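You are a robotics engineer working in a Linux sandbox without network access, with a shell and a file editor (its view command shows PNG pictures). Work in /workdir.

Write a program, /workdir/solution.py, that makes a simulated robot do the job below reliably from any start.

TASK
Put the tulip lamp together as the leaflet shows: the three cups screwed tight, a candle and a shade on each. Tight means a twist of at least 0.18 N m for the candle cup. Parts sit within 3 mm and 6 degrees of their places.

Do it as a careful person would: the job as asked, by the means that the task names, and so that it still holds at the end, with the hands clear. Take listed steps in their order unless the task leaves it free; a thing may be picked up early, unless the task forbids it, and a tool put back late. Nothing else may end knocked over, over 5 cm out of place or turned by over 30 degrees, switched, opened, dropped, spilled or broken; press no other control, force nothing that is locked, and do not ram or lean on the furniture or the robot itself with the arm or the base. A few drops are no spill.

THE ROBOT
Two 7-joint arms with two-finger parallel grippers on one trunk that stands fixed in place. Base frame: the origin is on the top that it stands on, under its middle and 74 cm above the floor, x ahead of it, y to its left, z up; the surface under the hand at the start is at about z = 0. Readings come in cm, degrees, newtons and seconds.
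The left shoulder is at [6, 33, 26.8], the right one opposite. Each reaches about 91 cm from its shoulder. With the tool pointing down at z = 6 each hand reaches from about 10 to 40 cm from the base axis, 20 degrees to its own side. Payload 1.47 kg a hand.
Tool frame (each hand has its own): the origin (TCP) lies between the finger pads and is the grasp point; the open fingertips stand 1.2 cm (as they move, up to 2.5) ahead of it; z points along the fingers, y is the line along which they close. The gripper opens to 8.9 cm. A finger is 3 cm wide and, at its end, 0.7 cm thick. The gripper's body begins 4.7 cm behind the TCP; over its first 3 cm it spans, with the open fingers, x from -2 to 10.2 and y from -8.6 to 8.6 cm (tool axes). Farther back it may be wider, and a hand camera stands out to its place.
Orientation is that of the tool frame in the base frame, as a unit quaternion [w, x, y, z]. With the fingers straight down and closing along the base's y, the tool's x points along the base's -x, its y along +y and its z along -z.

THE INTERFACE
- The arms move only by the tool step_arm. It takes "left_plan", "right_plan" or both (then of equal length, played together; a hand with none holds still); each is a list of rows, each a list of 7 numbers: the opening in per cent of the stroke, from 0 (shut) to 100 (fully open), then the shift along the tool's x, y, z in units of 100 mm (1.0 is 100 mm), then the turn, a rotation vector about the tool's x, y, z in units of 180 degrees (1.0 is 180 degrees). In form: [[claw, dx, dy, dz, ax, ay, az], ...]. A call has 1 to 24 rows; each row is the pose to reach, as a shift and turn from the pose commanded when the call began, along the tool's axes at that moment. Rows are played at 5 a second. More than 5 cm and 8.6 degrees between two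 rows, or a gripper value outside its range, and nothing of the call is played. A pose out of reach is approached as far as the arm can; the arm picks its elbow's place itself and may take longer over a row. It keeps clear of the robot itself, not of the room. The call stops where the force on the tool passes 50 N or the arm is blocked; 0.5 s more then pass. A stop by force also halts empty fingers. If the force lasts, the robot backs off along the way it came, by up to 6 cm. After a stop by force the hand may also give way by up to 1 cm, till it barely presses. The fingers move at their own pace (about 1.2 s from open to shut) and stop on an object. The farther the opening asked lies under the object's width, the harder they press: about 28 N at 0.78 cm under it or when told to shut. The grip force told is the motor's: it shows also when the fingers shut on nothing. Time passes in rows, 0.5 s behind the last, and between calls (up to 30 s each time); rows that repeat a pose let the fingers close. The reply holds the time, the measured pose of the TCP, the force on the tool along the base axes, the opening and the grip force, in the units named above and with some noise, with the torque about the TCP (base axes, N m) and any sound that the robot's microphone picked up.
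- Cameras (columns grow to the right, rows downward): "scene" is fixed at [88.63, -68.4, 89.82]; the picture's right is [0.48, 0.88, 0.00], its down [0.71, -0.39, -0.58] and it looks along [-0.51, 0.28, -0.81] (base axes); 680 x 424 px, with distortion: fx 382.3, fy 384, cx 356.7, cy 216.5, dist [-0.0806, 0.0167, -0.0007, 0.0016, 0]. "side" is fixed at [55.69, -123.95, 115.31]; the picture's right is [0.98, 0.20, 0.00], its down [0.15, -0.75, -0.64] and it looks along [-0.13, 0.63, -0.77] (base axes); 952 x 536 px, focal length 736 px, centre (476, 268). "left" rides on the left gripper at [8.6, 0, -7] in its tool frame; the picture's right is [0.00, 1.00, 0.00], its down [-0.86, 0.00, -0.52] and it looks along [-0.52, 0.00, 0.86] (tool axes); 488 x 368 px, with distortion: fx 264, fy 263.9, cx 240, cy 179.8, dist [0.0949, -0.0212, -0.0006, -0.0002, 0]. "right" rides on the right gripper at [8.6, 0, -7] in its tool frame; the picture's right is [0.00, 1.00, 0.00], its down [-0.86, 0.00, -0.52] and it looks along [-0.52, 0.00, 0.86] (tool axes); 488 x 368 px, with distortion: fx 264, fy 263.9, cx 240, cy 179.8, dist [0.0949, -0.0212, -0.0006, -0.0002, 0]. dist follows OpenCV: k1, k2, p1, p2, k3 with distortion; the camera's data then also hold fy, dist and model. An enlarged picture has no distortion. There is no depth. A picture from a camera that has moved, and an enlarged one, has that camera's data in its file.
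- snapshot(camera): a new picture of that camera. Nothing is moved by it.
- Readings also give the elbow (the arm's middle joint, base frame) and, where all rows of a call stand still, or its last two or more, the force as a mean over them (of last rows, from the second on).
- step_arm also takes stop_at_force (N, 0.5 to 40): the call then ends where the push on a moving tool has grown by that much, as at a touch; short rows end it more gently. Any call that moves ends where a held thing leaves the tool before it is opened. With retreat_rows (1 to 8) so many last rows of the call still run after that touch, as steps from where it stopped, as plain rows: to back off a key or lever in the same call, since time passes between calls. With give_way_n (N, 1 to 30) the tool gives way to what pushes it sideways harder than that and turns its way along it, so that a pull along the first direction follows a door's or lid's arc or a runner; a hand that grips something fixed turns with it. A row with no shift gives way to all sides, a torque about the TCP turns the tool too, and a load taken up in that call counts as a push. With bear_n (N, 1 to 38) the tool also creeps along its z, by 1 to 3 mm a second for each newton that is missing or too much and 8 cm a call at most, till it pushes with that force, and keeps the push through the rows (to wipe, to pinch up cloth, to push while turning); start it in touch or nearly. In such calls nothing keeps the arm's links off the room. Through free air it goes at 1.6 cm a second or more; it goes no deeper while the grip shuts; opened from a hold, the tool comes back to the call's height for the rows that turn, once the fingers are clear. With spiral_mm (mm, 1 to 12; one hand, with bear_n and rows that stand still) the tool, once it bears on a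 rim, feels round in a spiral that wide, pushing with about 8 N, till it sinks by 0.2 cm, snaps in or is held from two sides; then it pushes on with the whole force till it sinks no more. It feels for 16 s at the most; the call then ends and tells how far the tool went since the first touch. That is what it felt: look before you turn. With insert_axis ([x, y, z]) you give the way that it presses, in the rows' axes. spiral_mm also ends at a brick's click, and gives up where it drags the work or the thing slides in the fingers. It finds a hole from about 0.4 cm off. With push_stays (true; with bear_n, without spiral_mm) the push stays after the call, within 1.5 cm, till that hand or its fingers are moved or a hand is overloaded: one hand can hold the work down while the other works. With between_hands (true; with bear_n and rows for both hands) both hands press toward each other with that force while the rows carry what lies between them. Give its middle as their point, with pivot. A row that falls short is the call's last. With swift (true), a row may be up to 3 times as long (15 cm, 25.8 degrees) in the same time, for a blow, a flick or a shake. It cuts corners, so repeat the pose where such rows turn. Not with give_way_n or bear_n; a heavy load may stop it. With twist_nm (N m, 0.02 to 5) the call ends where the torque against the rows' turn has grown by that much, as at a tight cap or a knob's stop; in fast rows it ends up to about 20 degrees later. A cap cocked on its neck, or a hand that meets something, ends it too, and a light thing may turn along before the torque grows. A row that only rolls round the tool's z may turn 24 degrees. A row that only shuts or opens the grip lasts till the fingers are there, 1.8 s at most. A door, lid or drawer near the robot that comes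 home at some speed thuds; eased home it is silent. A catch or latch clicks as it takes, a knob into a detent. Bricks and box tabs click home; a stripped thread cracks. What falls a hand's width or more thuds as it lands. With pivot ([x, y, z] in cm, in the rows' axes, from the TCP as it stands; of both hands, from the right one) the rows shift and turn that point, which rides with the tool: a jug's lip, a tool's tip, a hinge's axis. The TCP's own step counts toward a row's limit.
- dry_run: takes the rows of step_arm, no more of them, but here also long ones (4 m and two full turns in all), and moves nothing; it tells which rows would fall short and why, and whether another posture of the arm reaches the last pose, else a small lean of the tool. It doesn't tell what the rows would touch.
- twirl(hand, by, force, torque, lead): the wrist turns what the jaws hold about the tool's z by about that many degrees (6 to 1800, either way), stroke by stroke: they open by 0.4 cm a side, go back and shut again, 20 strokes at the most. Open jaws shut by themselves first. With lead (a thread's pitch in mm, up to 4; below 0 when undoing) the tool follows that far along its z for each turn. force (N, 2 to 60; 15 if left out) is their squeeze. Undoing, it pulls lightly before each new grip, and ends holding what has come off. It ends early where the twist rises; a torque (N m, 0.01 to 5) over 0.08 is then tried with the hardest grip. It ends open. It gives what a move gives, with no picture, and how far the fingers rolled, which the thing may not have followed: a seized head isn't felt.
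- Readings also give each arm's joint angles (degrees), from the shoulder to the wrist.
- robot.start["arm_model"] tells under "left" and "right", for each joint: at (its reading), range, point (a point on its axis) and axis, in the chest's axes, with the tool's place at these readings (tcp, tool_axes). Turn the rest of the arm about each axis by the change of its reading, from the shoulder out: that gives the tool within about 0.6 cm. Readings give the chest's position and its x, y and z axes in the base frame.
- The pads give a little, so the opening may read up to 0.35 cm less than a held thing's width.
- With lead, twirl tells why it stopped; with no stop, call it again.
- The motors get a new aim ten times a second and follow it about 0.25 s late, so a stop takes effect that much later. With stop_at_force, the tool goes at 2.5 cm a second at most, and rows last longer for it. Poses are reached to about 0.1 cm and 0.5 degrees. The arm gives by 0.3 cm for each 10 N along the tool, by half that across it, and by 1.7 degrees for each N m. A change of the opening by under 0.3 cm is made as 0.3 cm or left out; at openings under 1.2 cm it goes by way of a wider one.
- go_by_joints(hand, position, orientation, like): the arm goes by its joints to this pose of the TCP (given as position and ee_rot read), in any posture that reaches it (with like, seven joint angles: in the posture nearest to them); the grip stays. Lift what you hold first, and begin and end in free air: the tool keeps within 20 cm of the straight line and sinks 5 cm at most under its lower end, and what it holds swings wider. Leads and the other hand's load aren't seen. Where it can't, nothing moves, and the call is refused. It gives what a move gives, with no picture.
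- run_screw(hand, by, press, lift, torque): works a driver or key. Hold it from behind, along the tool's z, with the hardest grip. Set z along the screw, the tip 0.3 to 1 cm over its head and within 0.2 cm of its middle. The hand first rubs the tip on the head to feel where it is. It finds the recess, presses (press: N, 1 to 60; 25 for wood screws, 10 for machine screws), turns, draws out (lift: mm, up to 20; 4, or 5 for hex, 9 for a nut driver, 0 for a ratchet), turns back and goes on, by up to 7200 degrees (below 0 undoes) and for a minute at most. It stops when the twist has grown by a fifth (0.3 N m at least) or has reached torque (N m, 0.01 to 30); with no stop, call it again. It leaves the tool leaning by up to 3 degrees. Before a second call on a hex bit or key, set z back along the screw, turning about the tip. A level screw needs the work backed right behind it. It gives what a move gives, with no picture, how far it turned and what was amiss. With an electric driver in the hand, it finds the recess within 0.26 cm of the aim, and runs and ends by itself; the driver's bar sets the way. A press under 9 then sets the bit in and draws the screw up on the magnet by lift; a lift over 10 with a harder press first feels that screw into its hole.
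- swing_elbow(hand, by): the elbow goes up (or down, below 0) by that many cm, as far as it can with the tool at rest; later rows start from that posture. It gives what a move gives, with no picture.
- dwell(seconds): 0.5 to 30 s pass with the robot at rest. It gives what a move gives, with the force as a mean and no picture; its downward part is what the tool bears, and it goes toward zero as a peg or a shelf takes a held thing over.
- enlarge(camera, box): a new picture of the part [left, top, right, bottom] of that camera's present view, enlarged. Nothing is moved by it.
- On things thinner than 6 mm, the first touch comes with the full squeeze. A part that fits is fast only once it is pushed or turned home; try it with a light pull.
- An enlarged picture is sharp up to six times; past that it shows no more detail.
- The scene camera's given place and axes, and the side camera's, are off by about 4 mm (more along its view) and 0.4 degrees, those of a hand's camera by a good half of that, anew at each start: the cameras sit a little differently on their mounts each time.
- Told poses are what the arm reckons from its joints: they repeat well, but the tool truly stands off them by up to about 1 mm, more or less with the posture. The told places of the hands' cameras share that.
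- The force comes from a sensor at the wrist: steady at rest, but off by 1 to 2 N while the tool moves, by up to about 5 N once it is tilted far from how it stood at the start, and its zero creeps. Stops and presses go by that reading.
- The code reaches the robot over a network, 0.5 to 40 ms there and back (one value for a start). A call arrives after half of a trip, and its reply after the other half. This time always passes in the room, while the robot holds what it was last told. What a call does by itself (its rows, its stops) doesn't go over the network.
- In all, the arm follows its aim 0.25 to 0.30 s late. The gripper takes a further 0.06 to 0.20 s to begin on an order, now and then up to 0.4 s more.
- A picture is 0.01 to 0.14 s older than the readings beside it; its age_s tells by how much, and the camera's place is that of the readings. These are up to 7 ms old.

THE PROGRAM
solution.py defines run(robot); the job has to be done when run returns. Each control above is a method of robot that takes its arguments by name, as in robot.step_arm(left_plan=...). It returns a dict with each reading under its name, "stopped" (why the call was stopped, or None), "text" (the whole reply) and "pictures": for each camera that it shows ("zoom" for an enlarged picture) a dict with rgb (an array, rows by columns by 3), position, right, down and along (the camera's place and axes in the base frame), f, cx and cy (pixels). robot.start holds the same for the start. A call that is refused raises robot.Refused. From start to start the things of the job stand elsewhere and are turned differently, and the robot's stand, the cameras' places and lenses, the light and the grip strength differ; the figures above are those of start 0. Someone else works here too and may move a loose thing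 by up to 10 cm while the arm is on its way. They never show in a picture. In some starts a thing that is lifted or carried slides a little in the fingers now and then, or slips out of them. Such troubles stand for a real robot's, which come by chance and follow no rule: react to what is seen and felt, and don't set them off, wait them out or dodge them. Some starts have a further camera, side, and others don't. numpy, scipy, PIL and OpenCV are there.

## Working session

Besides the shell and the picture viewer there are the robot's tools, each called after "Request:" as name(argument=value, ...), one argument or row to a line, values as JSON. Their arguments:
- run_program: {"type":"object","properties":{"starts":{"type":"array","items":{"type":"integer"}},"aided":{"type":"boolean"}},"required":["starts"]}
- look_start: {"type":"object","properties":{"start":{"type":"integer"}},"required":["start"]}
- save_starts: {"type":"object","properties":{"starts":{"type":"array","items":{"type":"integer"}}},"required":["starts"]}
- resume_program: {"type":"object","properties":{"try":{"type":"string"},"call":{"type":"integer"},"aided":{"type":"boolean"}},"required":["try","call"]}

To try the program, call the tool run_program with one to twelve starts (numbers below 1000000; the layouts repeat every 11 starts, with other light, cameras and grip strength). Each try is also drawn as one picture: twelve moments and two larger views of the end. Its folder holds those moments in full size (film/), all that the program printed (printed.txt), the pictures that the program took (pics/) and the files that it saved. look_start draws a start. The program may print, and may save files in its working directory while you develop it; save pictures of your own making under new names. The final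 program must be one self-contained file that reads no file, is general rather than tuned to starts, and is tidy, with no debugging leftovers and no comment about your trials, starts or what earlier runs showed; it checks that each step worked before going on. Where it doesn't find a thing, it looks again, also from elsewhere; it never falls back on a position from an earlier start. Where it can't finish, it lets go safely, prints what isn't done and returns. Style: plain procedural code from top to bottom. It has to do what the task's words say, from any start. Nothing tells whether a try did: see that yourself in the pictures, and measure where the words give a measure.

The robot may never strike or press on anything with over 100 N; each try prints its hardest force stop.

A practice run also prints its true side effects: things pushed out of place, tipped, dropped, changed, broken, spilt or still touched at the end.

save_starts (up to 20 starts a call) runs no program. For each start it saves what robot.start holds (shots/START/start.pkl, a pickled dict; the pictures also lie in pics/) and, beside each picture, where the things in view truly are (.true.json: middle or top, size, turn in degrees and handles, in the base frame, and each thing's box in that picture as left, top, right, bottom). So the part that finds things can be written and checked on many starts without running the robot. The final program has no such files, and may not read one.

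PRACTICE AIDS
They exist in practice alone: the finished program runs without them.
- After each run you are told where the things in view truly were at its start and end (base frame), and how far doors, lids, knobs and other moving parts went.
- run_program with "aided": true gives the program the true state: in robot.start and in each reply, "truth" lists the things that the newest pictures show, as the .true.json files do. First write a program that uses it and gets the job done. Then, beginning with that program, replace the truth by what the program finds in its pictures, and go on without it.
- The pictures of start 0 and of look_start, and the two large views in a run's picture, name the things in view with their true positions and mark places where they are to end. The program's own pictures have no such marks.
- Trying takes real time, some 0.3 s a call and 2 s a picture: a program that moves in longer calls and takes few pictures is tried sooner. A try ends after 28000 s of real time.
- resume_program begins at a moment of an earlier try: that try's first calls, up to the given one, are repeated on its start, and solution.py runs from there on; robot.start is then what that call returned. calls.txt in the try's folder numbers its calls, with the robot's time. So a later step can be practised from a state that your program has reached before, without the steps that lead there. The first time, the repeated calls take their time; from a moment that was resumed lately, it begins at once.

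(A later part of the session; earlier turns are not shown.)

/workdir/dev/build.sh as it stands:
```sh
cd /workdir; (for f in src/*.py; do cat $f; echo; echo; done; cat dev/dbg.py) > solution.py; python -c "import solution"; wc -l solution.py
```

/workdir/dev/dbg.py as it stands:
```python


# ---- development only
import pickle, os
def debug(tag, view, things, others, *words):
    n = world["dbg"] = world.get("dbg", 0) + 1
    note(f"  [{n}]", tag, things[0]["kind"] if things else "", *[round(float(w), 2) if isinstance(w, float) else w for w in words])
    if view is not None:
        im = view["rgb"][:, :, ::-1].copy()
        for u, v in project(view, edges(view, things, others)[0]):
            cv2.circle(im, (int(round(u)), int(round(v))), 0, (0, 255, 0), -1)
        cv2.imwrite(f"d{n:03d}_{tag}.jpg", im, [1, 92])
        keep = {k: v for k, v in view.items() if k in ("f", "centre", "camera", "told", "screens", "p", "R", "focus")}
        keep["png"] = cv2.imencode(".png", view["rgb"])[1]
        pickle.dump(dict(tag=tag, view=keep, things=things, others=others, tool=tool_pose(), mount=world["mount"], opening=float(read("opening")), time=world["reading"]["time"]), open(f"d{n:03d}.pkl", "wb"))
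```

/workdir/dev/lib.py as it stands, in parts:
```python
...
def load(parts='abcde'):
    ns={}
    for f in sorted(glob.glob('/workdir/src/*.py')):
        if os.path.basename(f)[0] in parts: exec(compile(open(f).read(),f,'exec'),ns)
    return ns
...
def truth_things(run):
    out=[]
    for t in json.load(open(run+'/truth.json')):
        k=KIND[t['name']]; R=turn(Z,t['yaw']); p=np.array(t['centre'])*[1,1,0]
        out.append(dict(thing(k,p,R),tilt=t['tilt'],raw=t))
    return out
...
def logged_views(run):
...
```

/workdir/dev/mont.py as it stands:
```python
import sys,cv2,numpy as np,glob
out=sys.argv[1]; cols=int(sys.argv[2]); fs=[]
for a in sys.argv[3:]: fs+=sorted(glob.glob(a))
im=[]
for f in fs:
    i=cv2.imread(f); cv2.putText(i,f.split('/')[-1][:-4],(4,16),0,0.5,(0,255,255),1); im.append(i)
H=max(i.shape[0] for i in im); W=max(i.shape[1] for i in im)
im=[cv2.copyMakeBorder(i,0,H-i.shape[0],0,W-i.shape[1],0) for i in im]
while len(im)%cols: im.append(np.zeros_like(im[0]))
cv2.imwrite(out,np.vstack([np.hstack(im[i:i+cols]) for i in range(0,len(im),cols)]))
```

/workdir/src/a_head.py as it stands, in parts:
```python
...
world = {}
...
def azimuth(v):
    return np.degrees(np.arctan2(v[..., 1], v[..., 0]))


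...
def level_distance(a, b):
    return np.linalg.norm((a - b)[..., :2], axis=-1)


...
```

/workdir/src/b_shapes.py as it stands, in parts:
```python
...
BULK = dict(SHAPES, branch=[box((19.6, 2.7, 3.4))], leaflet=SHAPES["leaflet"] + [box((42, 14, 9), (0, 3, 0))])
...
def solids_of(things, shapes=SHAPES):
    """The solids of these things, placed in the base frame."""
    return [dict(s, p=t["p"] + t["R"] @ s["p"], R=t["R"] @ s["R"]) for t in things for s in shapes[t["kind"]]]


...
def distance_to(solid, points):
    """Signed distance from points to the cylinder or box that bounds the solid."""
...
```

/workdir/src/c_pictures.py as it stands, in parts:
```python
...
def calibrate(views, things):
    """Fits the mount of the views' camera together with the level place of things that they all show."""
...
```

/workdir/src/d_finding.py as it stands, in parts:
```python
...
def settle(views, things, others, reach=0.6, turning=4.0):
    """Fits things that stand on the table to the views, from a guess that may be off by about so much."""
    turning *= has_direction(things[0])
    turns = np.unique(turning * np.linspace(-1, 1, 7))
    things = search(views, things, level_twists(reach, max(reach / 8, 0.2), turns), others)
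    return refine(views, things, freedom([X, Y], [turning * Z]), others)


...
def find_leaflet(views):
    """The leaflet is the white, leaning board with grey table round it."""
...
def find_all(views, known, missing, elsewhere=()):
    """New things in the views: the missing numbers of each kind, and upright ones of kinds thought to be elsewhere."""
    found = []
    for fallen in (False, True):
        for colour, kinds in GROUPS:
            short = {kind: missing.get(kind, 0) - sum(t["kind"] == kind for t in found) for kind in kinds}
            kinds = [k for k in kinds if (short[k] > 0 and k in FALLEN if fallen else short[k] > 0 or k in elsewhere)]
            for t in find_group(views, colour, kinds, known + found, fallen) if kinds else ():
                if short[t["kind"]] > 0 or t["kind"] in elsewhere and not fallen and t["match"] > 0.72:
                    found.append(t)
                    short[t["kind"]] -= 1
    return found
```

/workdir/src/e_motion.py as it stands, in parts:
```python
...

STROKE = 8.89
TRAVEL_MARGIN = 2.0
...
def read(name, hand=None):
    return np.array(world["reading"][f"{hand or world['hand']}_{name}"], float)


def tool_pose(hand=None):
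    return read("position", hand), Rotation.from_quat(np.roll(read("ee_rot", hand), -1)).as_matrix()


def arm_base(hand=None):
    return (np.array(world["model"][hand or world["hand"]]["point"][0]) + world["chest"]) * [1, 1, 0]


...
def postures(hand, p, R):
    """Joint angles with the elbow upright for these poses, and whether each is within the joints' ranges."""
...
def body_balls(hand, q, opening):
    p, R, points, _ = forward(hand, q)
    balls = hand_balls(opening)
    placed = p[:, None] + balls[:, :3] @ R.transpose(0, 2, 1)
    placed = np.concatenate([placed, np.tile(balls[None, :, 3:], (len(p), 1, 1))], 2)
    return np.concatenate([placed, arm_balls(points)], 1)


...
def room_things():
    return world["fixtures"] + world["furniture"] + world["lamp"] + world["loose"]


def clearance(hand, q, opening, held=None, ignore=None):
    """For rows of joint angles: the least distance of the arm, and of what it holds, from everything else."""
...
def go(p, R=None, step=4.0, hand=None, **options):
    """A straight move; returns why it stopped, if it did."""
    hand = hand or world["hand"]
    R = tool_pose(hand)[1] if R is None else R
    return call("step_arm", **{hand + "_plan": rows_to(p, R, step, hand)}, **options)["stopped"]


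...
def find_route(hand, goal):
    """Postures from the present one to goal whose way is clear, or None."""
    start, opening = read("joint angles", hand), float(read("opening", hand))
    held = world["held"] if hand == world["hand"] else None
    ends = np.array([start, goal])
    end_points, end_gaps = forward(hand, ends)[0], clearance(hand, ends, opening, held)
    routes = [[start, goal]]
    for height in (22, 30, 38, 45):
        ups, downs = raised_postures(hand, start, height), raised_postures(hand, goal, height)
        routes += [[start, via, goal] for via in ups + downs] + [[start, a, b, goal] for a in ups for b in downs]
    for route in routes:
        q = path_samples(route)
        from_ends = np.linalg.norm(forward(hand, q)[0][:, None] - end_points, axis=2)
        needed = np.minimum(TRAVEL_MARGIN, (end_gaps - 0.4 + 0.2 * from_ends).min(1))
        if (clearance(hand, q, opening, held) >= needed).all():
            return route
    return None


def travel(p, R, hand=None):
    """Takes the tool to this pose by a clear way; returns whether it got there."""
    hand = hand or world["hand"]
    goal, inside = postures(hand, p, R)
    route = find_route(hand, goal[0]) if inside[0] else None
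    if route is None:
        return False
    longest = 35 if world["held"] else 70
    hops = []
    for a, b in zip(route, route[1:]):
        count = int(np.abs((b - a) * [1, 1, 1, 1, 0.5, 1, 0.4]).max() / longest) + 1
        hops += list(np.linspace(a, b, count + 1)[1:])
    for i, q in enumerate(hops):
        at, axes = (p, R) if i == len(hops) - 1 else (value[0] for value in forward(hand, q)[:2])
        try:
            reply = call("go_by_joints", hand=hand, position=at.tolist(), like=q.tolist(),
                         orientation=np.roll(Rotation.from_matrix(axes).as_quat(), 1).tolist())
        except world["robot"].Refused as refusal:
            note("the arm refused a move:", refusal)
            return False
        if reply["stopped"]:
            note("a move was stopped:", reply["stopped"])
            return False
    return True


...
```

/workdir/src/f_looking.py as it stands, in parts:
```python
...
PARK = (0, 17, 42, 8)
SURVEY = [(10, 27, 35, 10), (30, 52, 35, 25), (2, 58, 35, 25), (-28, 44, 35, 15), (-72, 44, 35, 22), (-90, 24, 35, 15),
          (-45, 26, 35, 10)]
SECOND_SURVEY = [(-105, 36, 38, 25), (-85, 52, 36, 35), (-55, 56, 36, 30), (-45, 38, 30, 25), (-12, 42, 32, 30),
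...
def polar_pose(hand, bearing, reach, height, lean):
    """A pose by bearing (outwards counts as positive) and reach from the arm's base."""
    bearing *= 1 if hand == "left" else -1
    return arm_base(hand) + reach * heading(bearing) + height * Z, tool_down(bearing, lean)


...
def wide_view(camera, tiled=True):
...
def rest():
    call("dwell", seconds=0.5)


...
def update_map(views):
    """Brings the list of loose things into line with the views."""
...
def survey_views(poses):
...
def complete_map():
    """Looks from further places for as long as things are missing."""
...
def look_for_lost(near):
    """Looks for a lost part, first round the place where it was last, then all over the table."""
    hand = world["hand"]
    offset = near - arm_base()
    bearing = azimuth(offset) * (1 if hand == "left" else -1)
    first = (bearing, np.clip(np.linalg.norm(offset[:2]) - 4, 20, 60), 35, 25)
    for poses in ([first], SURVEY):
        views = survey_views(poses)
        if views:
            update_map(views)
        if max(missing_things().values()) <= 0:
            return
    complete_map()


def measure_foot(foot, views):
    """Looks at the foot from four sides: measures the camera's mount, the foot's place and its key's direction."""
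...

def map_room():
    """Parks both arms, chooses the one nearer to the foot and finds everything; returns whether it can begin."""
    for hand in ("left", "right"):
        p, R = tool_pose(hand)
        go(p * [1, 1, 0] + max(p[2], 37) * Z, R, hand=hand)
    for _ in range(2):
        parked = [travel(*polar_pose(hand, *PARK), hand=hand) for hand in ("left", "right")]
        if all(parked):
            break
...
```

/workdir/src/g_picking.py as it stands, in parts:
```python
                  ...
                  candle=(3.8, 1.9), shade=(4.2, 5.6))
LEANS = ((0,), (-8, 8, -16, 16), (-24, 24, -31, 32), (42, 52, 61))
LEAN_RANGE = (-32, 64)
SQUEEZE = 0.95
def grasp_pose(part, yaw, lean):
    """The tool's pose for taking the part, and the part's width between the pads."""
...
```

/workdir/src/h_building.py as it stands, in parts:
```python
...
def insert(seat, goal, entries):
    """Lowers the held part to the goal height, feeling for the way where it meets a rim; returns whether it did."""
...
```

```bash
cd /workdir; cat >> dev/lib.py <<'E'
def setup(s):
    run=f'runs/012_start{s}' if isinstance(s,int) else f'runs/011_start{s}'
    T=truth_things(run); sg=[t for t in T if t['kind']=='foot'][0]['p'][1]>0
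    L=json.load(open('runs/012_start%d/log.json'%(2 if sg else 1))); hand='left' if sg else 'right'
    world.update(model=L['model'],chest=np.array(L['chest']),hand=hand,reading=dict(L['log'][0]['reading'],time=0))
    F=pickle.load(open(run+'/found.pkl','rb'))
    lf=F[0]; world.update(furniture=[lf],lamp=[F[1]],loose=F[2:],wall=(lf['R'][:,1],lf['p']@lf['R'][:,1]+16))
E
python - <<'E'
import sys; sys.path.insert(0,'dev')
from lib import *
setup('0'); c=[t for t in world['loose'] if t['kind']=='collar'][0]
b=azimuth(c['p']-arm_base())
for dy,lean in [(0,-28),(0,-31),(0,-33),(0,-35),(0,-38),(15,-33),(-15,-33),(180,32),(180,42),(180,52),(165,42),(-165,42),(150,42),(-150,42),(165,52),(-165,52),(165,61)]:
    p,R,w=grasp_pose(c,b+dy,lean); P=np.array([p-s*R[:,2] for s in (0,3.5,7)])
    q,ok=postures('right',P,np.array([R]*3))
    B=body_balls('right',q,4.5)
    worst=min([((distance_to(s,B[:,:-2,:3])-B[:,:-2,3]).min().round(2),t['kind'],int((distance_to(s,B[:,:-2,:3])-B[:,:-2,3]).min(0).argmin())) for t in room_things() if t is not c for s in solids_of([t],BULK)])
    print(dy,lean,ok,q[0].round(),q[2].round(),clearance('right',q,4.5,ignore=c).round(2),worst)
E
```

```text
0 -28 [False  True  True] [ 32. -26.   0. 179.   0.  55.   0.] [ 32. -33.   0. 170.   0.  71.   0.] [-1.24  0.58  2.63] (np.float64(-1.24), 'column', 31)
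0 -31 [ True  True  True] [ 32. -21.   0. 177.   0.  56.   0.] [ 32. -27.   0. 167.   0.  71.   0.] [-0.4   1.42  2.48] (np.float64(-0.4), 'column', 31)
0 -33 [ True  True  True] [ 32. -18.   0. 175.   0.  56.   0.] [ 32. -24.   0. 165.   0.  72.   0.] [0.27 1.91 1.86] (np.float64(0.27), 'column', 31)
0 -35 [ True  True  True] [ 32. -15.   0. 173.   0.  57.   0.] [ 32. -20.   0. 163.   0.  72.   0.] [1.   1.65 1.25] (np.float64(1.0), 'column', 31)
0 -38 [ True  True  True] [ 32. -11.   0. 170.   0.  58.   0.] [ 32. -15.   0. 161.   0.  73.   0.] [0.91 1.35 0.35] (np.float64(0.35), 'candle', 24)
15 -33 [ True  True  True] [ 40. -19.   0. 175.  -5.  56.  -3.] [ 41. -24.   0. 166.  -3.  72.  -4.] [0.12 1.93 2.43] (np.float64(0.12), 'column', 31)
-15 -33 [ True  True  True] [ 24. -19.   0. 175.   5.  56.   3.] [ 22. -24.   0. 166.   3.  72.   4.] [0.12 1.93 4.01] (np.float64(0.12), 'column', 31)
180 32 [False False False] [ 32. -20.   0. 176.  -0.  56. 180.] [ 32. -26.   0. 166.  -0.  71. 180.] [-1.57  0.29  2.14] (np.float64(-1.57), 'column', 24)
180 42 [False False False] [ 32.  -5.   0. 167.  -0.  61. 180.] [ 32.  -9.   0. 157.  -0.  74. 180.] [0.79 3.13 4.31] (np.float64(0.79), 'column', 24)
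180 52 [False False False] [ 32.   7.   0. 158.  -0.  67. 180.] [ 32.   5.   0. 148.  -0.  79. 180.] [1.97 2.39 1.15] (np.float64(1.15), 'candle', 23)
165 42 [False False False] [  23.   -6.    0.  167.    5.   60. -178.] [  22.   -9.    0.  157.    3.   74. -177.] [0.83 3.09 4.69] (np.float64(0.83), 'column', 24)
-165 42 [False False False] [ 41.  -6.   0. 167.  -5.  60. 178.] [ 42.  -9.   0. 157.  -3.  74. 177.] [0.83 3.09 4.69] (np.float64(0.83), 'column', 24)
150 42 [False False False] [  14.   -7.    0.  169.    9.   60. -176.] [  11.  -11.    0.  159.    7.   74. -175.] [0.78 2.97 3.97] (np.float64(0.78), 'column', 1)
-150 42 [False False False] [ 50.  -7.   0. 169.  -9.  60. 176.] [ 52. -11.   0. 159.  -7.  74. 175.] [0.78 2.98 5.11] (np.float64(0.78), 'column', 3)
165 52 [False False False] [  22.    7.    0.  159.    5.   66. -179.] [  21.    5.    0.  148.    3.   79. -178.] [1.41 2.42 2.49] (np.float64(1.41), 'column', 1)
-165 52 [False False False] [ 42.   7.   0. 159.  -5.  66. 179.] [ 43.   5.   0. 148.  -3.  79. 178.] [1.42 2.89 1.84] (np.float64(1.42), 'column', 3)
165 61 [False False False] [  22.   17.    0.  151.    4.   73. -179.] [  21.   17.    0.  140.    3.   84. -179.] [1.07 1.19 1.28] (np.float64(1.07), 'cup', 14)
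```

```bash
cd /workdir; sed -i 's/(-24, 24, -31, 32), (42, 52, 61))/(-24, 24, -30, 32, -35), (42, 52, 60))/; s/LEAN_RANGE = (-32, 64)/LEAN_RANGE = (-35, 64)/' src/g_picking.py
cat >> dev/dbg.py <<'E'
def note(*words):
    import time
    with open("log.txt", "a") as f:
        print(f"{world['reading']['time']:7.1f} ", *words, file=f)
E
sh dev/build.sh
```

```text
1660 solution.py
```

Request:
run_program(
  starts=[1],
)

```text
start 1: the program crashed; ended at 103 s after 125 calls; force stops 2, the hardest at 50 N; side effects: laleh stem is still touched; picture: runs/013_start1/film.png
truly, at the start (base frame, cm): red stem middle [48.2, -32.8, 2.6], turned -112.0 degrees; brass collar middle [9.7, -13.3, 0.6], turned -51.0 degrees; brass branch middle [48.3, -19.8, 1.7], turned -60.0 degrees; drip dish middle [26.4, -17.3, 0.6], turned 165.0 degrees; white candle middle [28.7, -43.8, 3.5], turned -103.0 degrees; tulip shade middle [55.6, -39.3, 4.3], turned 84.0 degrees; drip dish middle [21.4, -2.4, 0.6], turned -9.0 degrees; white candle middle [67.6, -22.8, 3.5], turned 160.0 degrees; tulip shade middle [67.4, -43.8, 4.3], turned 75.0 degrees; drip dish middle [13.3, -6.9, 0.6], turned -35.0 degrees; white candle middle [65.9, -59.0, 3.5], turned -49.0 degrees; tulip shade middle [43.0, -56.3, 4.3], turned 152.0 degrees; candle cup middle [2.6, -19.0, 1.8], turned 90.0 degrees; candle cup middle [9.4, 4.0, 1.8], turned -33.0 degrees; candle cup middle [32.0, -5.5, 1.8], turned 78.0 degrees; lamp leaflet middle [54.2, -0.5, 13.3], turned -51.0 degrees
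truly, at the end (base frame, cm): red stem middle [35.6, -27.9, 19.5], turned -156.0 degrees; brass collar middle [9.7, -13.3, 0.6], turned -51.0 degrees; brass branch middle [48.3, -19.8, 1.7], turned -60.0 degrees; drip dish middle [26.4, -17.3, 0.6], turned 165.0 degrees; white candle middle [28.7, -43.8, 3.5], turned -103.0 degrees; tulip shade middle [55.6, -39.3, 4.3], turned 84.0 degrees; drip dish middle [21.4, -2.4, 0.6], turned -9.0 degrees; white candle middle [67.6, -22.8, 3.5], turned 160.0 degrees; tulip shade middle [67.4, -43.8, 4.3], turned 75.0 degrees; drip dish middle [13.3, -6.9, 0.6], turned -35.0 degrees; white candle middle [65.9, -59.0, 3.5], turned -49.0 degrees; tulip shade middle [43.0, -56.3, 4.3], turned 152.0 degrees; candle cup middle [2.6, -19.0, 1.8], turned 90.0 degrees; candle cup middle [9.4, 4.0, 1.8], turned -33.0 degrees; candle cup middle [32.0, -5.5, 1.8], turned 78.0 degrees; lamp foot middle [35.6, -28.1, 6.7], turned -45.0 degrees
Traceback (most recent call last):
  File "solution.py", line 1634, in run
    if not any(fetch(kind) and install(kind, post) for _ in range(4)):
           ~~~^^^^^^^^^^^^^^^^^^^^^^^^^^^^^^^^^^^^^^^^^^^^^^^^^^^^^^^
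  File "solution.py", line 1634, in <genexpr>
    if not any(fetch(kind) and install(kind, post) for _ in range(4)):
                               ~~~~~~~^^^^^^^^^^^^
  File "solution.py", line 1567, in install
    if not measure_lamp(above * [1, 1, 0] + (entries[-1 if kind == "shade" else 0] - 1.3) * Z):
           ~~~~~~~~~~~~^^^^^^^^^^^^^^^^^^^^^^^^^^^^^^^^^^^^^^^^^^^^^^^^^^^^^^^^^^^^^^^^^^^^^^^
  File "solution.py", line 1439, in measure_lamp
    ways = freedom([0.15 * X, 0.15 * Y], [1.0 * Z] * (level_distance(focus, pivot) > 4))
                                         ~~~~~~~~~~^~~~~~~~~~~~~~~~~~~~~~~~~~~~~~~~~~~~
TypeError: can't multiply sequence by non-int of type 'numpy.bool'
```

```bash
cd /workdir; d=$(ls -d runs/* | tail -1); echo $d; cut -c1-170 $d/log.txt | head -150
```

```text
runs/013_start1
   16.1  a move was stopped: stopped (left hand): the force on the tool passed its limit at 50 N (the readings are from after the stop); the commanded pose is now the mea
   17.1  a move was stopped: stopped (left hand): the force on the tool passed its limit at 50 N (the readings are from after the stop); the commanded pose is now the mea
   71.7  foot at [ 35.68 -28.08] key along 136.2 mount [ 0.98  1.44  1.09 -0.18  0.03 -0.02] match 0.87
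   71.7  taking the stem at [ 48.3 -32.8   2.6] lean 0
   91.8    [1] confirm stem 0.86 1.0 [-0.02 -0.02  0.  ]
   96.2    [2] confirm stem 0.86 1.0 [0.01 0.01 0.  ]
  103.2    [3] held stem 0.87 [-0.07 -0.01  6.82] [ 0.06 -0.03  6.68] [-0.   0.5  0. ]
```

```bash
cd /workdir; head -40 runs/013_start1/calls.txt | tr '\n' ';'; python dev/mont.py pics/e.png 6 'runs/013_start1/pics/0[012]*_zoom.png'; python -c "
import cv2; i=cv2.imread('pics/e.png'); cv2.imwrite('pics/e.png',cv2.resize(i,None,fx=.55,fy=.55,interpolation=cv2.INTER_AREA))"
```

```text
1 1.0 s step_arm;2 2.1 s step_arm;3 4.3 s go_by_joints;4 6.4 s go_by_joints;5 9.9 s go_by_joints;6 11.0 s dwell;7 11.0 s enlarge;8 11.0 s enlarge;9 11.0 s enlarge;10 11.0 s enlarge;11 11.2 s enlarge;12 11.2 s enlarge;13 11.2 s enlarge;14 11.2 s enlarge;15 11.3 s enlarge;16 11.3 s enlarge;17 11.4 s enlarge;18 11.4 s enlarge;19 13.7 s go_by_joints;20 14.7 s dwell;21 14.7 s enlarge;22 14.7 s enlarge;23 14.7 s enlarge;24 14.8 s enlarge;25 16.1 s go_by_joints;26 17.1 s go_by_joints;27 19.5 s go_by_joints;28 20.5 s dwell;29 20.5 s enlarge;30 20.5 s enlarge;31 20.5 s enlarge;32 20.5 s enlarge;33 23.1 s go_by_joints;34 24.2 s dwell;35 24.2 s enlarge;36 24.2 s enlarge;37 24.2 s enlarge;38 24.2 s enlarge;39 25.9 s go_by_joints;40 26.9 s dwell;
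```

View /workdir/pics/e.png

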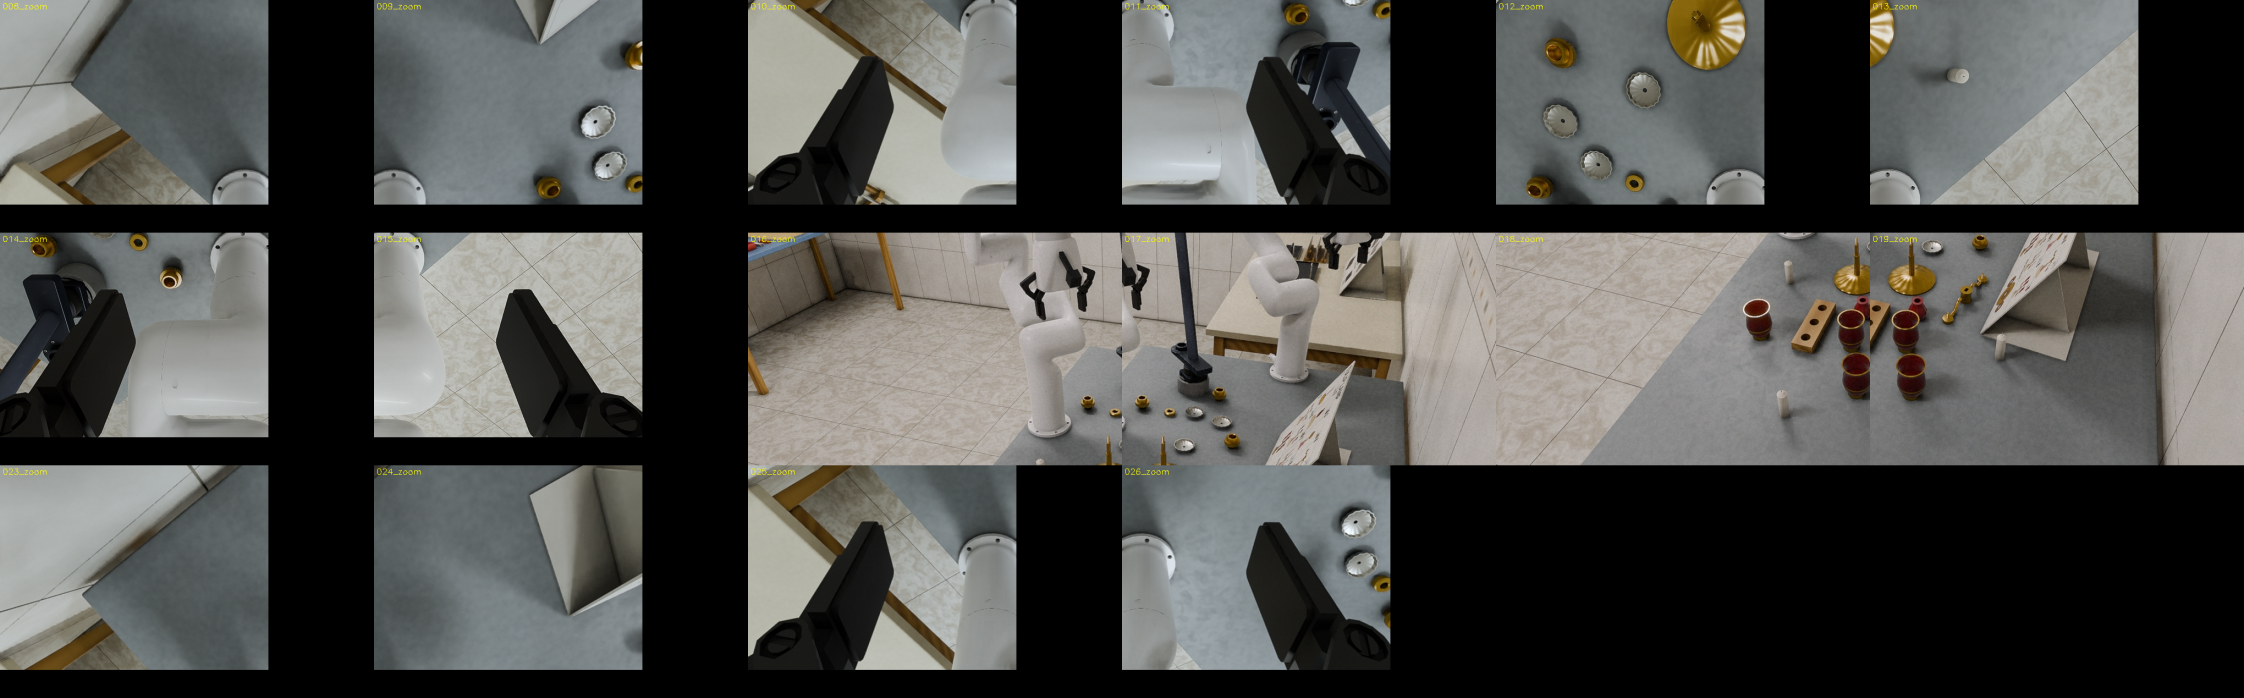

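```bash
cd /workdir; python - <<'E'
s=open('src/f_looking.py').read()
a=s.index('def map_room')
s=s[:a]+'''def choose_hand():
    """Draws both arms in and picks the one nearer to the parts; returns whether any were seen."""
    for hand in HANDS:
        p, R = tool_pose(hand)
        go(p * [1, 1, 0] + max(p[2], 37) * Z, R, hand=hand)
    for bearing in (0, -35):
        for hand in HANDS * 2:
            travel(*polar_pose(hand, bearing, *PARK[1:]), hand=hand)
        rest()
        views = [wide_view(camera) for camera in (*HANDS, "scene")]
        spots = [t["p"] for view in views for t in find_all([view], [], {}, ("foot", "block", "shade")) if t["match"] > 0.6]
        if spots:
            world["hand"] = min(HANDS, key=lambda h: level_distance(arm_base(h), np.array(spots)).mean())
            return True
    return False


def map_room():
    """Finds the leaflet, the foot and the parts; returns whether the work can begin."""
    if not choose_hand():
        return False
    views = survey_views(NEAR_SURVEY)
    leaflet = find_leaflet(views)
    if leaflet is None:
        views += survey_views([(bearing, 22, 40, 50) for bearing in (-60, -20, 20)])
        leaflet = find_leaflet(views)
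    if leaflet is not None:
        world["furniture"] = [leaflet]
        world["wall"] = leaflet["R"][:, 1], leaflet["p"] @ leaflet["R"][:, 1] + 16
    views += survey_views(FAR_SURVEY)
    feet = find_all(views, world["furniture"], dict(foot=1))
    for view in views if not feet else ():
        feet = feet or find_all([view], world["furniture"], dict(foot=1))
    if not feet:
        return False
    world["lamp"] = calibrate(views, feet)
    world["lamp"] = [measure_foot(world["lamp"][0], views)]
    world["furniture"] = [settle(views, [t], [], 1.5)[0] for t in world["furniture"]]
    update_map(views)
    complete_map()
    world["table"] = cv2.convexHull(np.array([t["p"][:2] for t in room_things()], np.float32))
    return True
'''
s=s.replace('''SURVEY = [(10, 27, 35, 10), (30, 52, 35, 25), (2, 58, 35, 25), (-28, 44, 35, 15), (-72, 44, 35, 22), (-90, 24, 35, 15),
          (-45, 26, 35, 10)]''','''NEAR_SURVEY = [(10, 27, 35, 10), (-20, 30, 38, 45), (-45, 26, 35, 10), (-90, 24, 35, 15)]
FAR_SURVEY = [(-72, 44, 35, 22), (-28, 44, 35, 15), (2, 58, 35, 25), (30, 52, 35, 25)]''').replace('([first], SURVEY)','([first], NEAR_SURVEY + FAR_SURVEY)')
open('src/f_looking.py','w').write(s)
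s=open('src/e_motion.py').read()
s=s.replace('STROKE = 8.89','HANDS = ("left", "right")\nSTROKE = 8.89')
s=s.replace('''    goal, inside = postures(hand, p, R)
    route =''','''    goal, inside = postures(hand, p, R)
    if np.abs(goal[0] - read("joint angles", hand)).max() < 0.3:
        return True
    route =''')
s=s.replace('''    routes = [[start, goal]]
''','''    if end_gaps[1] < 0:
        return None
    routes = [[start, goal]]
''')
open('src/e_motion.py','w').write(s)
s=open('src/h_building.py').read()
s=s.replace('[1.0 * Z] * (level_distance(focus, pivot) > 4)','[1.0 * Z] if level_distance(focus, pivot) > 4 else []')
open('src/h_building.py','w').write(s)
s=open('src/d_finding.py').read()
s=s.replace('and t["match"] > 0.72','and t["match"] > 0.68')
open('src/d_finding.py','w').write(s)
E
python - <<'E'
import sys; sys.path.insert(0,'dev')
from lib import *
for s in (1,2,5,6,8,9,15,21):
    V=logged_views(f'runs/012_start{s}')[:3]; t0=time.time()
    print(s,V[1]['camera'],[[(t['kind'][:2],t['p'][:2].round().astype(int).tolist(),round(float(t['match']),2)) for t in find_all([v],[],{},("foot","block","shade"))] for v in V],round(time.time()-t0,1))
E
sh dev/build.sh
```

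```text
1 right [[], [('fo', [36, -28], 0.72)], [('sh', [45, -57], 0.9), ('sh', [68, -44], 0.89), ('sh', [57, -40], 0.89), ('fo', [37, -29], 0.82), ('bl', [48, -45], 0.85)]] 1.5
2 left [[('sh', [32, 0], 0.9), ('sh', [18, 4], 0.9)], [('sh', [26, 11], 0.95), ('sh', [19, 5], 0.91), ('sh', [32, 1], 0.92), ('bl', [19, 17], 0.93)], [('sh', [32, 1], 0.95), ('sh', [18, 5], 0.94), ('fo', [35, 29], 0.88), ('bl', [19, 18], 0.89)]] 1.6
5 right [[], [('sh', [31, -43], 0.92), ('fo', [36, -28], 0.68)], [('sh', [73, -49], 0.93), ('sh', [53, -39], 0.92), ('sh', [31, -43], 0.86), ('fo', [35, -28], 0.85), ('bl', [47, -44], 0.91)]] 1.6
6 right [[], [('sh', [36, -48], 0.87)], [('sh', [52, -66], 0.91), ('sh', [36, -48], 0.92), ('sh', [51, -35], 0.91), ('fo', [35, -28], 0.88), ('bl', [46, -44], 0.9)]] 1.6
8 right [[], [('fo', [32, -24], 0.85)], [('sh', [76, -35], 0.95), ('sh', [47, -19], 0.83), ('fo', [32, -25], 0.86)]] 1.7
9 right [[], [('sh', [35, -44], 0.9), ('fo', [36, -28], 0.74)], [('sh', [60, -65], 0.94), ('sh', [68, -40], 0.94), ('sh', [35, -45], 0.88), ('fo', [36, -29], 0.87), ('bl', [47, -45], 0.91)]] 1.6
15 left [[('sh', [27, 0], 0.93), ('sh', [4, -10], 0.91), ('bl', [10, 8], 0.75)], [('sh', [28, 0], 0.91), ('fo', [29, 21], 0.85), ('bl', [12, 10], 0.94)], [('sh', [3, -10], 0.94), ('sh', [-5, 21], 0.95), ('sh', [27, 0], 0.92), ('fo', [28, 21], 0.76), ('bl', [12, 10], 0.88)]] 1.7
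21 left [[('sh', [23, 1], 0.92)], [('sh', [23, 2], 0.89), ('sh', [23, 40], 0.89), ('sh', [4, 10], 0.84), ('fo', [36, 28], 0.72), ('bl', [19, 17], 0.92)], [('sh', [23, 2], 0.93), ('sh', [22, 41], 0.87), ('sh', [3, 10], 0.89), ('fo', [35, 29], 0.83), ('bl', [19, 17], 0.94)]] 1.5
1675 solution.py
```

```bash
cd /workdir; python - <<'E'
s=open('src/f_looking.py').read()
s=s.replace('''        spots = [t["p"] for view in views for t in find_all([view], [], {}, ("foot", "block", "shade")) if t["match"] > 0.6]
''','''        seen = [t for view in views for t in find_all([view], [], {}, ("foot", "block", "shade"))]
        spots = [t["p"] for t in seen if t["kind"] == "foot"] or [t["p"] for t in seen]
''')
open('src/f_looking.py','w').write(s)
E
sh dev/build.sh
```

```text
1676 solution.py
```

Request:
run_program(
  starts=[1],
)

```text
start 1: the program ran to its end; ended at 1089 s after 734 calls; force stops 0; side effects: none; picture: runs/014_start1/film.png
truly, at the start (base frame, cm): red stem middle [48.2, -32.8, 2.6], turned -112.0 degrees; brass collar middle [9.7, -13.3, 0.6], turned -51.0 degrees; brass branch middle [48.3, -19.8, 1.7], turned -60.0 degrees; drip dish middle [26.4, -17.3, 0.6], turned 165.0 degrees; white candle middle [28.7, -43.8, 3.5], turned -103.0 degrees; tulip shade middle [55.6, -39.3, 4.3], turned 84.0 degrees; drip dish middle [21.4, -2.4, 0.6], turned -9.0 degrees; white candle middle [67.6, -22.8, 3.5], turned 160.0 degrees; tulip shade middle [67.4, -43.8, 4.3], turned 75.0 degrees; drip dish middle [13.3, -6.9, 0.6], turned -35.0 degrees; white candle middle [65.9, -59.0, 3.5], turned -49.0 degrees; tulip shade middle [43.0, -56.3, 4.3], turned 152.0 degrees; candle cup middle [2.6, -19.0, 1.8], turned 90.0 degrees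; candle cup middle [9.4, 4.0, 1.8], turned -33.0 degrees; candle cup middle [32.0, -5.5, 1.8], turned 78.0 degrees; lamp leaflet middle [54.2, -0.5, 13.3], turned -51.0 degrees
truly, at the end (base frame, cm): red stem middle [35.6, -28.0, 4.6], turned -155.0 degrees; brass collar middle [35.6, -28.1, 7.8], turned -159.0 degrees; brass branch middle [35.5, -28.1, 10.1], turned -45.0 degrees; drip dish middle [29.5, -22.2, 10.0], turned -143.0 degrees; white candle middle [41.5, -34.0, 15.1], turned -123.0 degrees; tulip shade middle [29.4, -22.1, 16.4], turned -133.0 degrees; drip dish middle [35.5, -28.1, 12.4], turned -117.0 degrees; white candle middle [29.5, -22.1, 15.1], turned -29.0 degrees; tulip shade middle [41.6, -34.1, 16.4], turned 40.0 degrees; drip dish middle [41.6, -34.1, 10.0], turned -169.0 degrees; white candle middle [35.5, -28.0, 17.5], turned -71.0 degrees; tulip shade middle [35.5, -28.0, 18.8], turned 139.0 degrees; candle cup middle [29.5, -22.1, 11.6], turned -170.0 degrees; candle cup middle [41.6, -34.0, 11.6], turned -175.0 degrees; candle cup middle [35.5, -28.0, 14.0], turned -42.0 degrees; lamp foot middle [35.5, -28.0, 6.7], turned -45.0 degrees
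The lamp is together.
```

```bash
cd /workdir; d=$(ls -d runs/* | tail -1); echo $d; cut -c1-150 $d/log.txt | head -170
```

```text
runs/014_start1
   55.1  foot at [ 35.67 -28.09] key along 135.8 mount [ 0.57  1.39  1.2  -0.19  0.1   0.01] match 0.87
   55.1  taking the stem at [ 48.3 -32.8   2.6] lean 0
   75.3    [1] confirm stem 0.86 1.0 [-0.02 -0.02  0.  ]
   79.7    [2] confirm stem 0.85 1.0 [ 0.   -0.01  0.  ]
   86.5    [3] held stem 0.86 [ 0.01 -0.01  6.85] [ 0.15 -0.03  6.72] [-0.2  0.4 -0. ]
   86.5    [4] lamp foot 0.88 [ 0.02 -0.05  0.  ] 135.8
   95.2    [5] lower  False short 6.04 push [-0.1  0.1 -0.6]
   99.7    [6] lower  False short 0.09 push [-0.1 -0.5  1.3]
  103.8    [7] seat stem 0.85 [ 0.03 -0.    0.23] 0.6
  103.8  the stem is on post 0
  103.8  taking the collar at [  9.8 -13.3   0.6] lean -16
  108.3    [8] confirm collar 0.89 1.0 [-0.01 -0.06  0.  ]
  112.6    [9] confirm collar 0.89 1.0 [0.01 0.01 0.  ]
  121.6    [10] held collar 0.85 [ 1.38 -0.    2.63] [1.34 0.1  2.65] [-0.1 -0.4 -0. ]
  129.7  taking the collar at [17.9 11.5  0.6] lean 0
  133.0    [11] confirm collar 0.93 1.0 [ 0.01 -0.04  0.  ]
  137.3    [12] confirm collar 0.84 1.0 [0.01 0.   0.  ]
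  144.8    [13] held collar 0.87 [-0.02  0.    2.69] [ 0.04 -0.05  2.71] [-0.  -1.2 -0. ]
  144.8    [14] lamp foot 0.92 [ 0.01 -0.    0.  ] 135.8
  151.0    [15] lower  False short 4.08 push [ 0.2  0.1 -0.1]
  152.3    [16] lower  False short 3.15 push [-1.9  2.1 -0.2]
  157.2    [17] lower  True short 0.04 push [-0.1  0.3  0.5]
  161.1    [18] seat collar 0.93 [0.03 0.03 0.04] 0.2
  161.1  the collar is on post 0
  161.1  taking the branch at [ 48.5 -19.8   1.7] lean 0
  165.4    [19] confirm branch 0.76 0.96 [ 0.02 -0.02  0.  ]
  169.4    [20] confirm branch 0.8 0.94 [-0.03 -0.01  0.  ]
  175.9    [21] held branch 0.74 [0.08 0.01 3.31] [ 0.07 -0.05  3.32] [ 0.1 -0.4  0.1]
  175.9    [22] lamp foot 0.0 [-0.16 -0.09  0.  ] 135.8
  187.7    [23] held branch 0.73 [ 0.07 -0.05  3.32] [ 0.08 -0.05  3.34] [ 0.1 -0.1  0. ]
  187.7    [24] lamp foot 0.82 [-0.04 -0.12  0.  ] 134.7
  193.9    [25] lower  False short 2.08 push [ 0.4  0.6 -0.5]
  194.9    [26] lower  False short 2.01 push [ 0.8  0.1 -0.2]
  197.1    [27] lower  False short 0.36 push [ 1.3  0.3 -0.5]
  198.4    [28] lower  False short 0.27 push [ 1.1  0.4 -0.5]
  199.5    [29] lower  True short 0.2 push [2.7 1.2 1.4]
  203.2    [30] seat branch 0.75 [ 0.03  0.04 -0.03] 0.7
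  203.2  the branch is on post 0
  203.2  taking the dish at [21.6 -2.5  0.6] lean 0
  208.7    [31] confirm dish 0.81 1.0 [-0.04 -0.02  0.  ]
  212.7    [32] confirm dish 0.71 1.0 [-0.01 -0.02  0.  ]
  220.6    [33] held dish 0.71 [0.01 0.   2.43] [-0.16 -0.02  2.56] [ 0.1 -1.1 -0. ]
  220.6    [34] lamp foot 0.74 [0.1  0.03 0.  ] 134.8
  224.4    [35] lower  False short 1.34 push [-0.1  0.1  0.4]
  225.5    [36] lower  False short 1.3 push [-0.3 -0.2  0.1]
  226.5    [37] lower  False short 1.26 push [-0.4 -0.3 -0.1]
  227.5    [38] lower  False short 1.25 push [-0.4  0.   0.1]
  228.4    [39] lower  False short 1.23 push [-0.5  0.1  0.3]
  229.3    [40] lower  False short 1.18 push [-0.2 -0.1  0.1]
  230.3    [41] lower  False short 1.17 push [-0.3 -0.1  0.3]
  231.2    [42] lower  False short 1.16 push [-0.2 -0.1  0.4]
  231.2  the dish did not go down
  234.3    [43] held dish 0.68 [-0.16 -0.02  2.56] [-0.29 -0.04  2.48] [ 0.1 -3.3 -0. ]
  234.3    [44] lamp foot 0.73 [-0.   -0.05  0.  ] 134.8
  239.4    [45] lower  False short 1.41 push [-0.3 -0.2  0.5]
  240.6    [46] lower  False short 1.42 push [0.  0.  0.8]
  241.8    [47] lower  False short 1.35 push [-0.2 -0.1  0. ]
  243.0    [48] lower  False short 1.33 push [ 0.  -0.2  0.3]
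  244.1    [49] lower  False short 1.33 push [ 0.1 -0.2  0.4]
  245.2    [50] lower  False short 1.2 push [ 0.  -0.2 -0.2]
  246.2    [51] lower  False short 1.17 push [ 0.1 -0.3 -0.1]
  247.1    [52] lower  False short 1.21 push [-0.7 -0.1  0.5]
  247.1  the dish did not go down
  250.1    [53] held dish 0.76 [-0.29 -0.04  2.48] [-1.07 -0.04  2.84] [  0.2 -21.1  -0. ]
  250.1  the dish does not sit well in the fingers
  254.2    [54] held dish 0.73 [-1.07 -0.04  2.84] [-1.1  -0.03  2.84] [-0.   0.3 -0. ]
  262.4  taking the dish at [ 40.7 -13.    0.6] lean 0
  266.3    [55] confirm dish 0.82 1.0 [-0.01 -0.19  0.  ]
  270.3    [56] confirm dish 0.71 1.0 [-0.19 -0.04  0.  ]
  278.6    [57] held dish 0.68 [-0.01  0.    2.45] [-0.04 -0.03  2.58] [0.1 1.1 0. ]
  278.6    [58] lamp foot 0.73 [0.04 0.02 0.  ] 134.8
  282.5    [59] lower  False short 1.47 push [0.  0.  0.8]
  283.8    [60] lower  False short 1.47 push [-0.1  0.   0.7]
  285.0    [61] lower  False short 1.36 push [-0.3  0.5  0.6]
  286.0    [62] lower  False short 1.35 push [-0.1  0.3  0.5]
  287.0    [63] lower  False short 1.35 push [0.  0.5 0.5]
  288.1    [64] lower  False short 1.28 push [ 0.2 -0.1 -0.1]
  289.1    [65] lower  False short 1.24 push [-0.1  0.1  0. ]
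  290.1    [66] lower  False short 1.22 push [ 0.2  0.1 -0.1]
  290.1  the dish did not go down
  293.1    [67] held dish 0.74 [-0.04 -0.03  2.58] [-0.94 -0.01  3.21] [  0.  -18.9  -0. ]
  293.1  the dish does not sit well in the fingers
  297.0    [68] held dish 0.73 [-0.94 -0.01  3.21] [-0.88  0.03  3.15] [-0.   0.2 -0. ]
  305.4  taking the dish at [ 40.7 -13.    0.6] lean 0
  308.9    [69] confirm dish 0.8 1.0 [0.13 0.03 0.  ]
  312.9    [70] confirm dish 0.72 1.0 [-0.04 -0.    0.  ]
  320.7    [71] held dish 0.69 [-0.07  0.    2.49] [-0.21 -0.06  2.64] [ 0.2 -0.4  0. ]
  320.7    [72] lamp foot 0.73 [-0.01 -0.03  0.  ] 134.8
  324.8    [73] lower  False short 1.41 push [-0.2  0.   0.5]
  326.0    [74] lower  False short 1.39 push [-0.8  0.4  0.2]
  327.1    [75] lower  False short 1.33 push [-0.2 -0.1 -0.4]
  328.2    [76] lower  False short 1.26 push [-0.3 -0.2 -0.2]
  329.1    [77] lower  False short 1.25 push [-0.6  0.1  0.1]
  330.0    [78] lower  False short 1.24 push [-0.4 -0.1  0.1]
  330.9    [79] lower  False short 1.21 push [-0.2 -0.2 -0.4]
  331.9    [80] lower  False short 1.19 push [-0.6  0.   0.1]
  331.9  the dish did not go down
  334.9    [81] held dish 0.67 [-0.21 -0.06  2.64] [-0.35 -0.07  2.56] [ 0. -3.  0.]
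  334.9    [82] lamp foot 0.72 [0.01 0.04 0.  ] 134.8
  339.2    [83] lower  False short 1.32 push [-0.4  0.3  0.6]
  340.2    [84] lower  False short 1.31 push [-0.3  0.4  0.4]
  341.3    [85] lower  False short 1.28 push [-0.3  0.5  0.5]
  342.2    [86] lower  False short 1.25 push [-0.2  0.2 -0.1]
  343.2    [87] lower  False short 1.25 push [-0.5  0.6  0.2]
  344.1    [88] lower  False short 1.25 push [-0.4  0.5  0.5]
  345.0    [89] lower  False short 1.15 push [0.1 0.3 0. ]
  346.0    [90] lower  False short 1.16 push [-0.5  0.5  0.4]
  346.0  the dish did not go down
  349.0    [91] held dish 0.75 [-0.35 -0.07  2.56] [-1.14 -0.05  2.96] [  0.2 -21.2  -0. ]
  349.0  the dish does not sit well in the fingers
  353.0    [92] held dish 0.72 [-1.14 -0.05  2.96] [-1.12 -0.02  2.94] [-0.1  0.7 -0. ]
  361.4  taking the dish at [ 40.7 -12.9   0.6] lean 0
  365.1    [93] confirm dish 0.81 1.0 [-0.01 -0.19  0.  ]
  369.1    [94] confirm dish 0.73 1.0 [-0.    0.16  0.  ]
  376.7    [95] held dish 0.68 [ 0.07 -0.    2.44] [-0.09 -0.05  2.56] [ 0.1 -0.9  0. ]
  376.7    [96] lamp foot 0.73 [0.01 0.03 0.  ] 134.8
  380.7    [97] lower  False short 1.34 push [-0.3  0.   0.5]
  381.8    [98] lower  False short 1.28 push [-0.1 -0.3 -0.2]
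  382.9    [99] lower  False short 1.26 push [ 0.1 -0.1  0.1]
  383.9    [100] lower  False short 1.26 push [-0.4  0.   0.6]
  384.8    [101] lower  False short 1.25 push [-0.3  0.   0.5]
  385.7    [102] lower  False short 1.24 push [-0.3 -0.1  0.6]
  386.6    [103] lower  False short 1.2 push [-0.1 -0.3  0.1]
  387.5    [104] lower  False short 1.21 push [-0.2 -0.2  0.7]
  387.5  the dish did not go down
  390.5    [105] held dish 0.69 [-0.09 -0.05  2.56] [-0.23 -0.03  2.56] [ 0.  -2.4  0. ]
  390.5    [106] lamp foot 0.73 [-0.01 -0.07  0.  ] 134.8
  394.8    [107] lower  False short 1.42 push [ 0.2 -0.4  0.9]
  396.1    [108] lower  False short 1.25 push [ 0.2 -0.1  0. ]
  397.0    [109] lower  False short 1.26 push [-0.2  0.3  0.4]
  397.9    [110] lower  False short 1.22 push [ 0.1  0.  -0.1]
  398.9    [111] lower  False short 1.12 push [0.2 0.2 0.4]
  399.9    [112] lower  False short 1.08 push [-0.5  0.4  0.5]
  400.9    [113] lower  False short 1.04 push [-0.2 -0.1  0.5]
  402.8    [114] lower  True short 0.06 push [ 0.1 -0.1  0. ]
  406.1    [115] seat dish 0.7 [-0.    0.02  0.01] 0.2
  406.1  the dish is on post 0
  406.1  taking the dish at [13.6 -6.7  0.6] lean 0
  411.4    [116] confirm dish 0.8 1.0 [0.03 0.19 0.  ]
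  415.6    [117] confirm dish 0.75 1.0 [0.01 0.   0.  ]
  424.5    [118] held dish 0.73 [0.04 0.   2.47] [ 0.67 -0.03  3.14] [  0.3 -24.1  -0.1]
  424.5  the dish does not sit well in the fingers
  428.3    [119] held dish 0.67 [ 0.67 -0.03  3.14] [-0.23 -0.    2.75] [-0.3 16.5 -0. ]
  436.9  taking the dish at [ 40.6 -12.9   0.6] lean 0
  440.1    [120] confirm dish 0.8 1.0 [-0.01 -0.21  0.  ]
  444.1    [121] confirm dish 0.7 1.0 [-0.03 -0.02  0.  ]
  450.8    [122] held dish 0.69 [-0.04  0.    2.52] [-0.14 -0.    2.64] [ 0.1  0.5 -0. ]
  450.8    [123] lamp foot 0.96 [-0.15  0.12  0.  ] 135.0
  455.6    [124] lower  True short 0.01 push [ 0.2 -0.1 -0.2]
  458.9    [125] seat dish 0.67 [ 0.02  0.01 -0.  ] 0.5
  458.9  the dish is on post -1
  458.9  taking the dish at [ 26.7 -17.2   0.6] lean -16
  464.8    [126] confirm dish 0.77 1.0 [-0.02 -0.04  0.  ]
  468.9    [127] confirm dish 0.74 1.0 [-0.02 -0.22  0.  ]
  475.0    [128] held dish 0.67 [ 1.32 -0.    2.44] [1.3  0.04 2.52] [-0.1  0.8  0. ]
  483.4  taking the dish at [ 22.1 -10.    0.6] lean 0
  486.6    [129] confirm dish 0.8 1.0 [-0.01 -0.18  0.  ]
  490.7    [130] confirm dish 0.67 1.0 [-0.01  0.    0.  ]
  499.6    [131] held dish 0.58 [-0.1  0.   2.5] [-0.15  0.04  2.47] [-0.1 -0.6  0. ]
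  499.6    [132] lamp foot 0.95 [ 0.03 -0.01  0.  ] 135.4
  505.2    [133] lower  True short 0.03 push [0.1 0.  0.7]
  508.5    [134] seat dish 0.71 [ 0.03 -0.    0.  ] 0.2
  508.5  the dish is on post 1
  508.5  taking the cup at [32.1 -5.5  1.8] lean 0
  514.8    [135] confirm cup 0.94 1.0 [-0.01 -0.04  0.  ]
  519.0    [136] confirm cup 0.93 1.0 [ 0.   -0.01  0.  ]
  526.7    [137] held cup 0.87 [ 0.01 -0.01  3.77] [ 0.11 -0.09  3.62] [ 0.  -0.6  0. ]
  526.7    [138] lamp foot 0.71 [ 0.09 -0.05  0.  ] 135.4
  531.5    [139] lower  False short 0.21 push [1.1 0.3 0.3]
  599.3  the cup was turned by 1050.0 degrees: None
```

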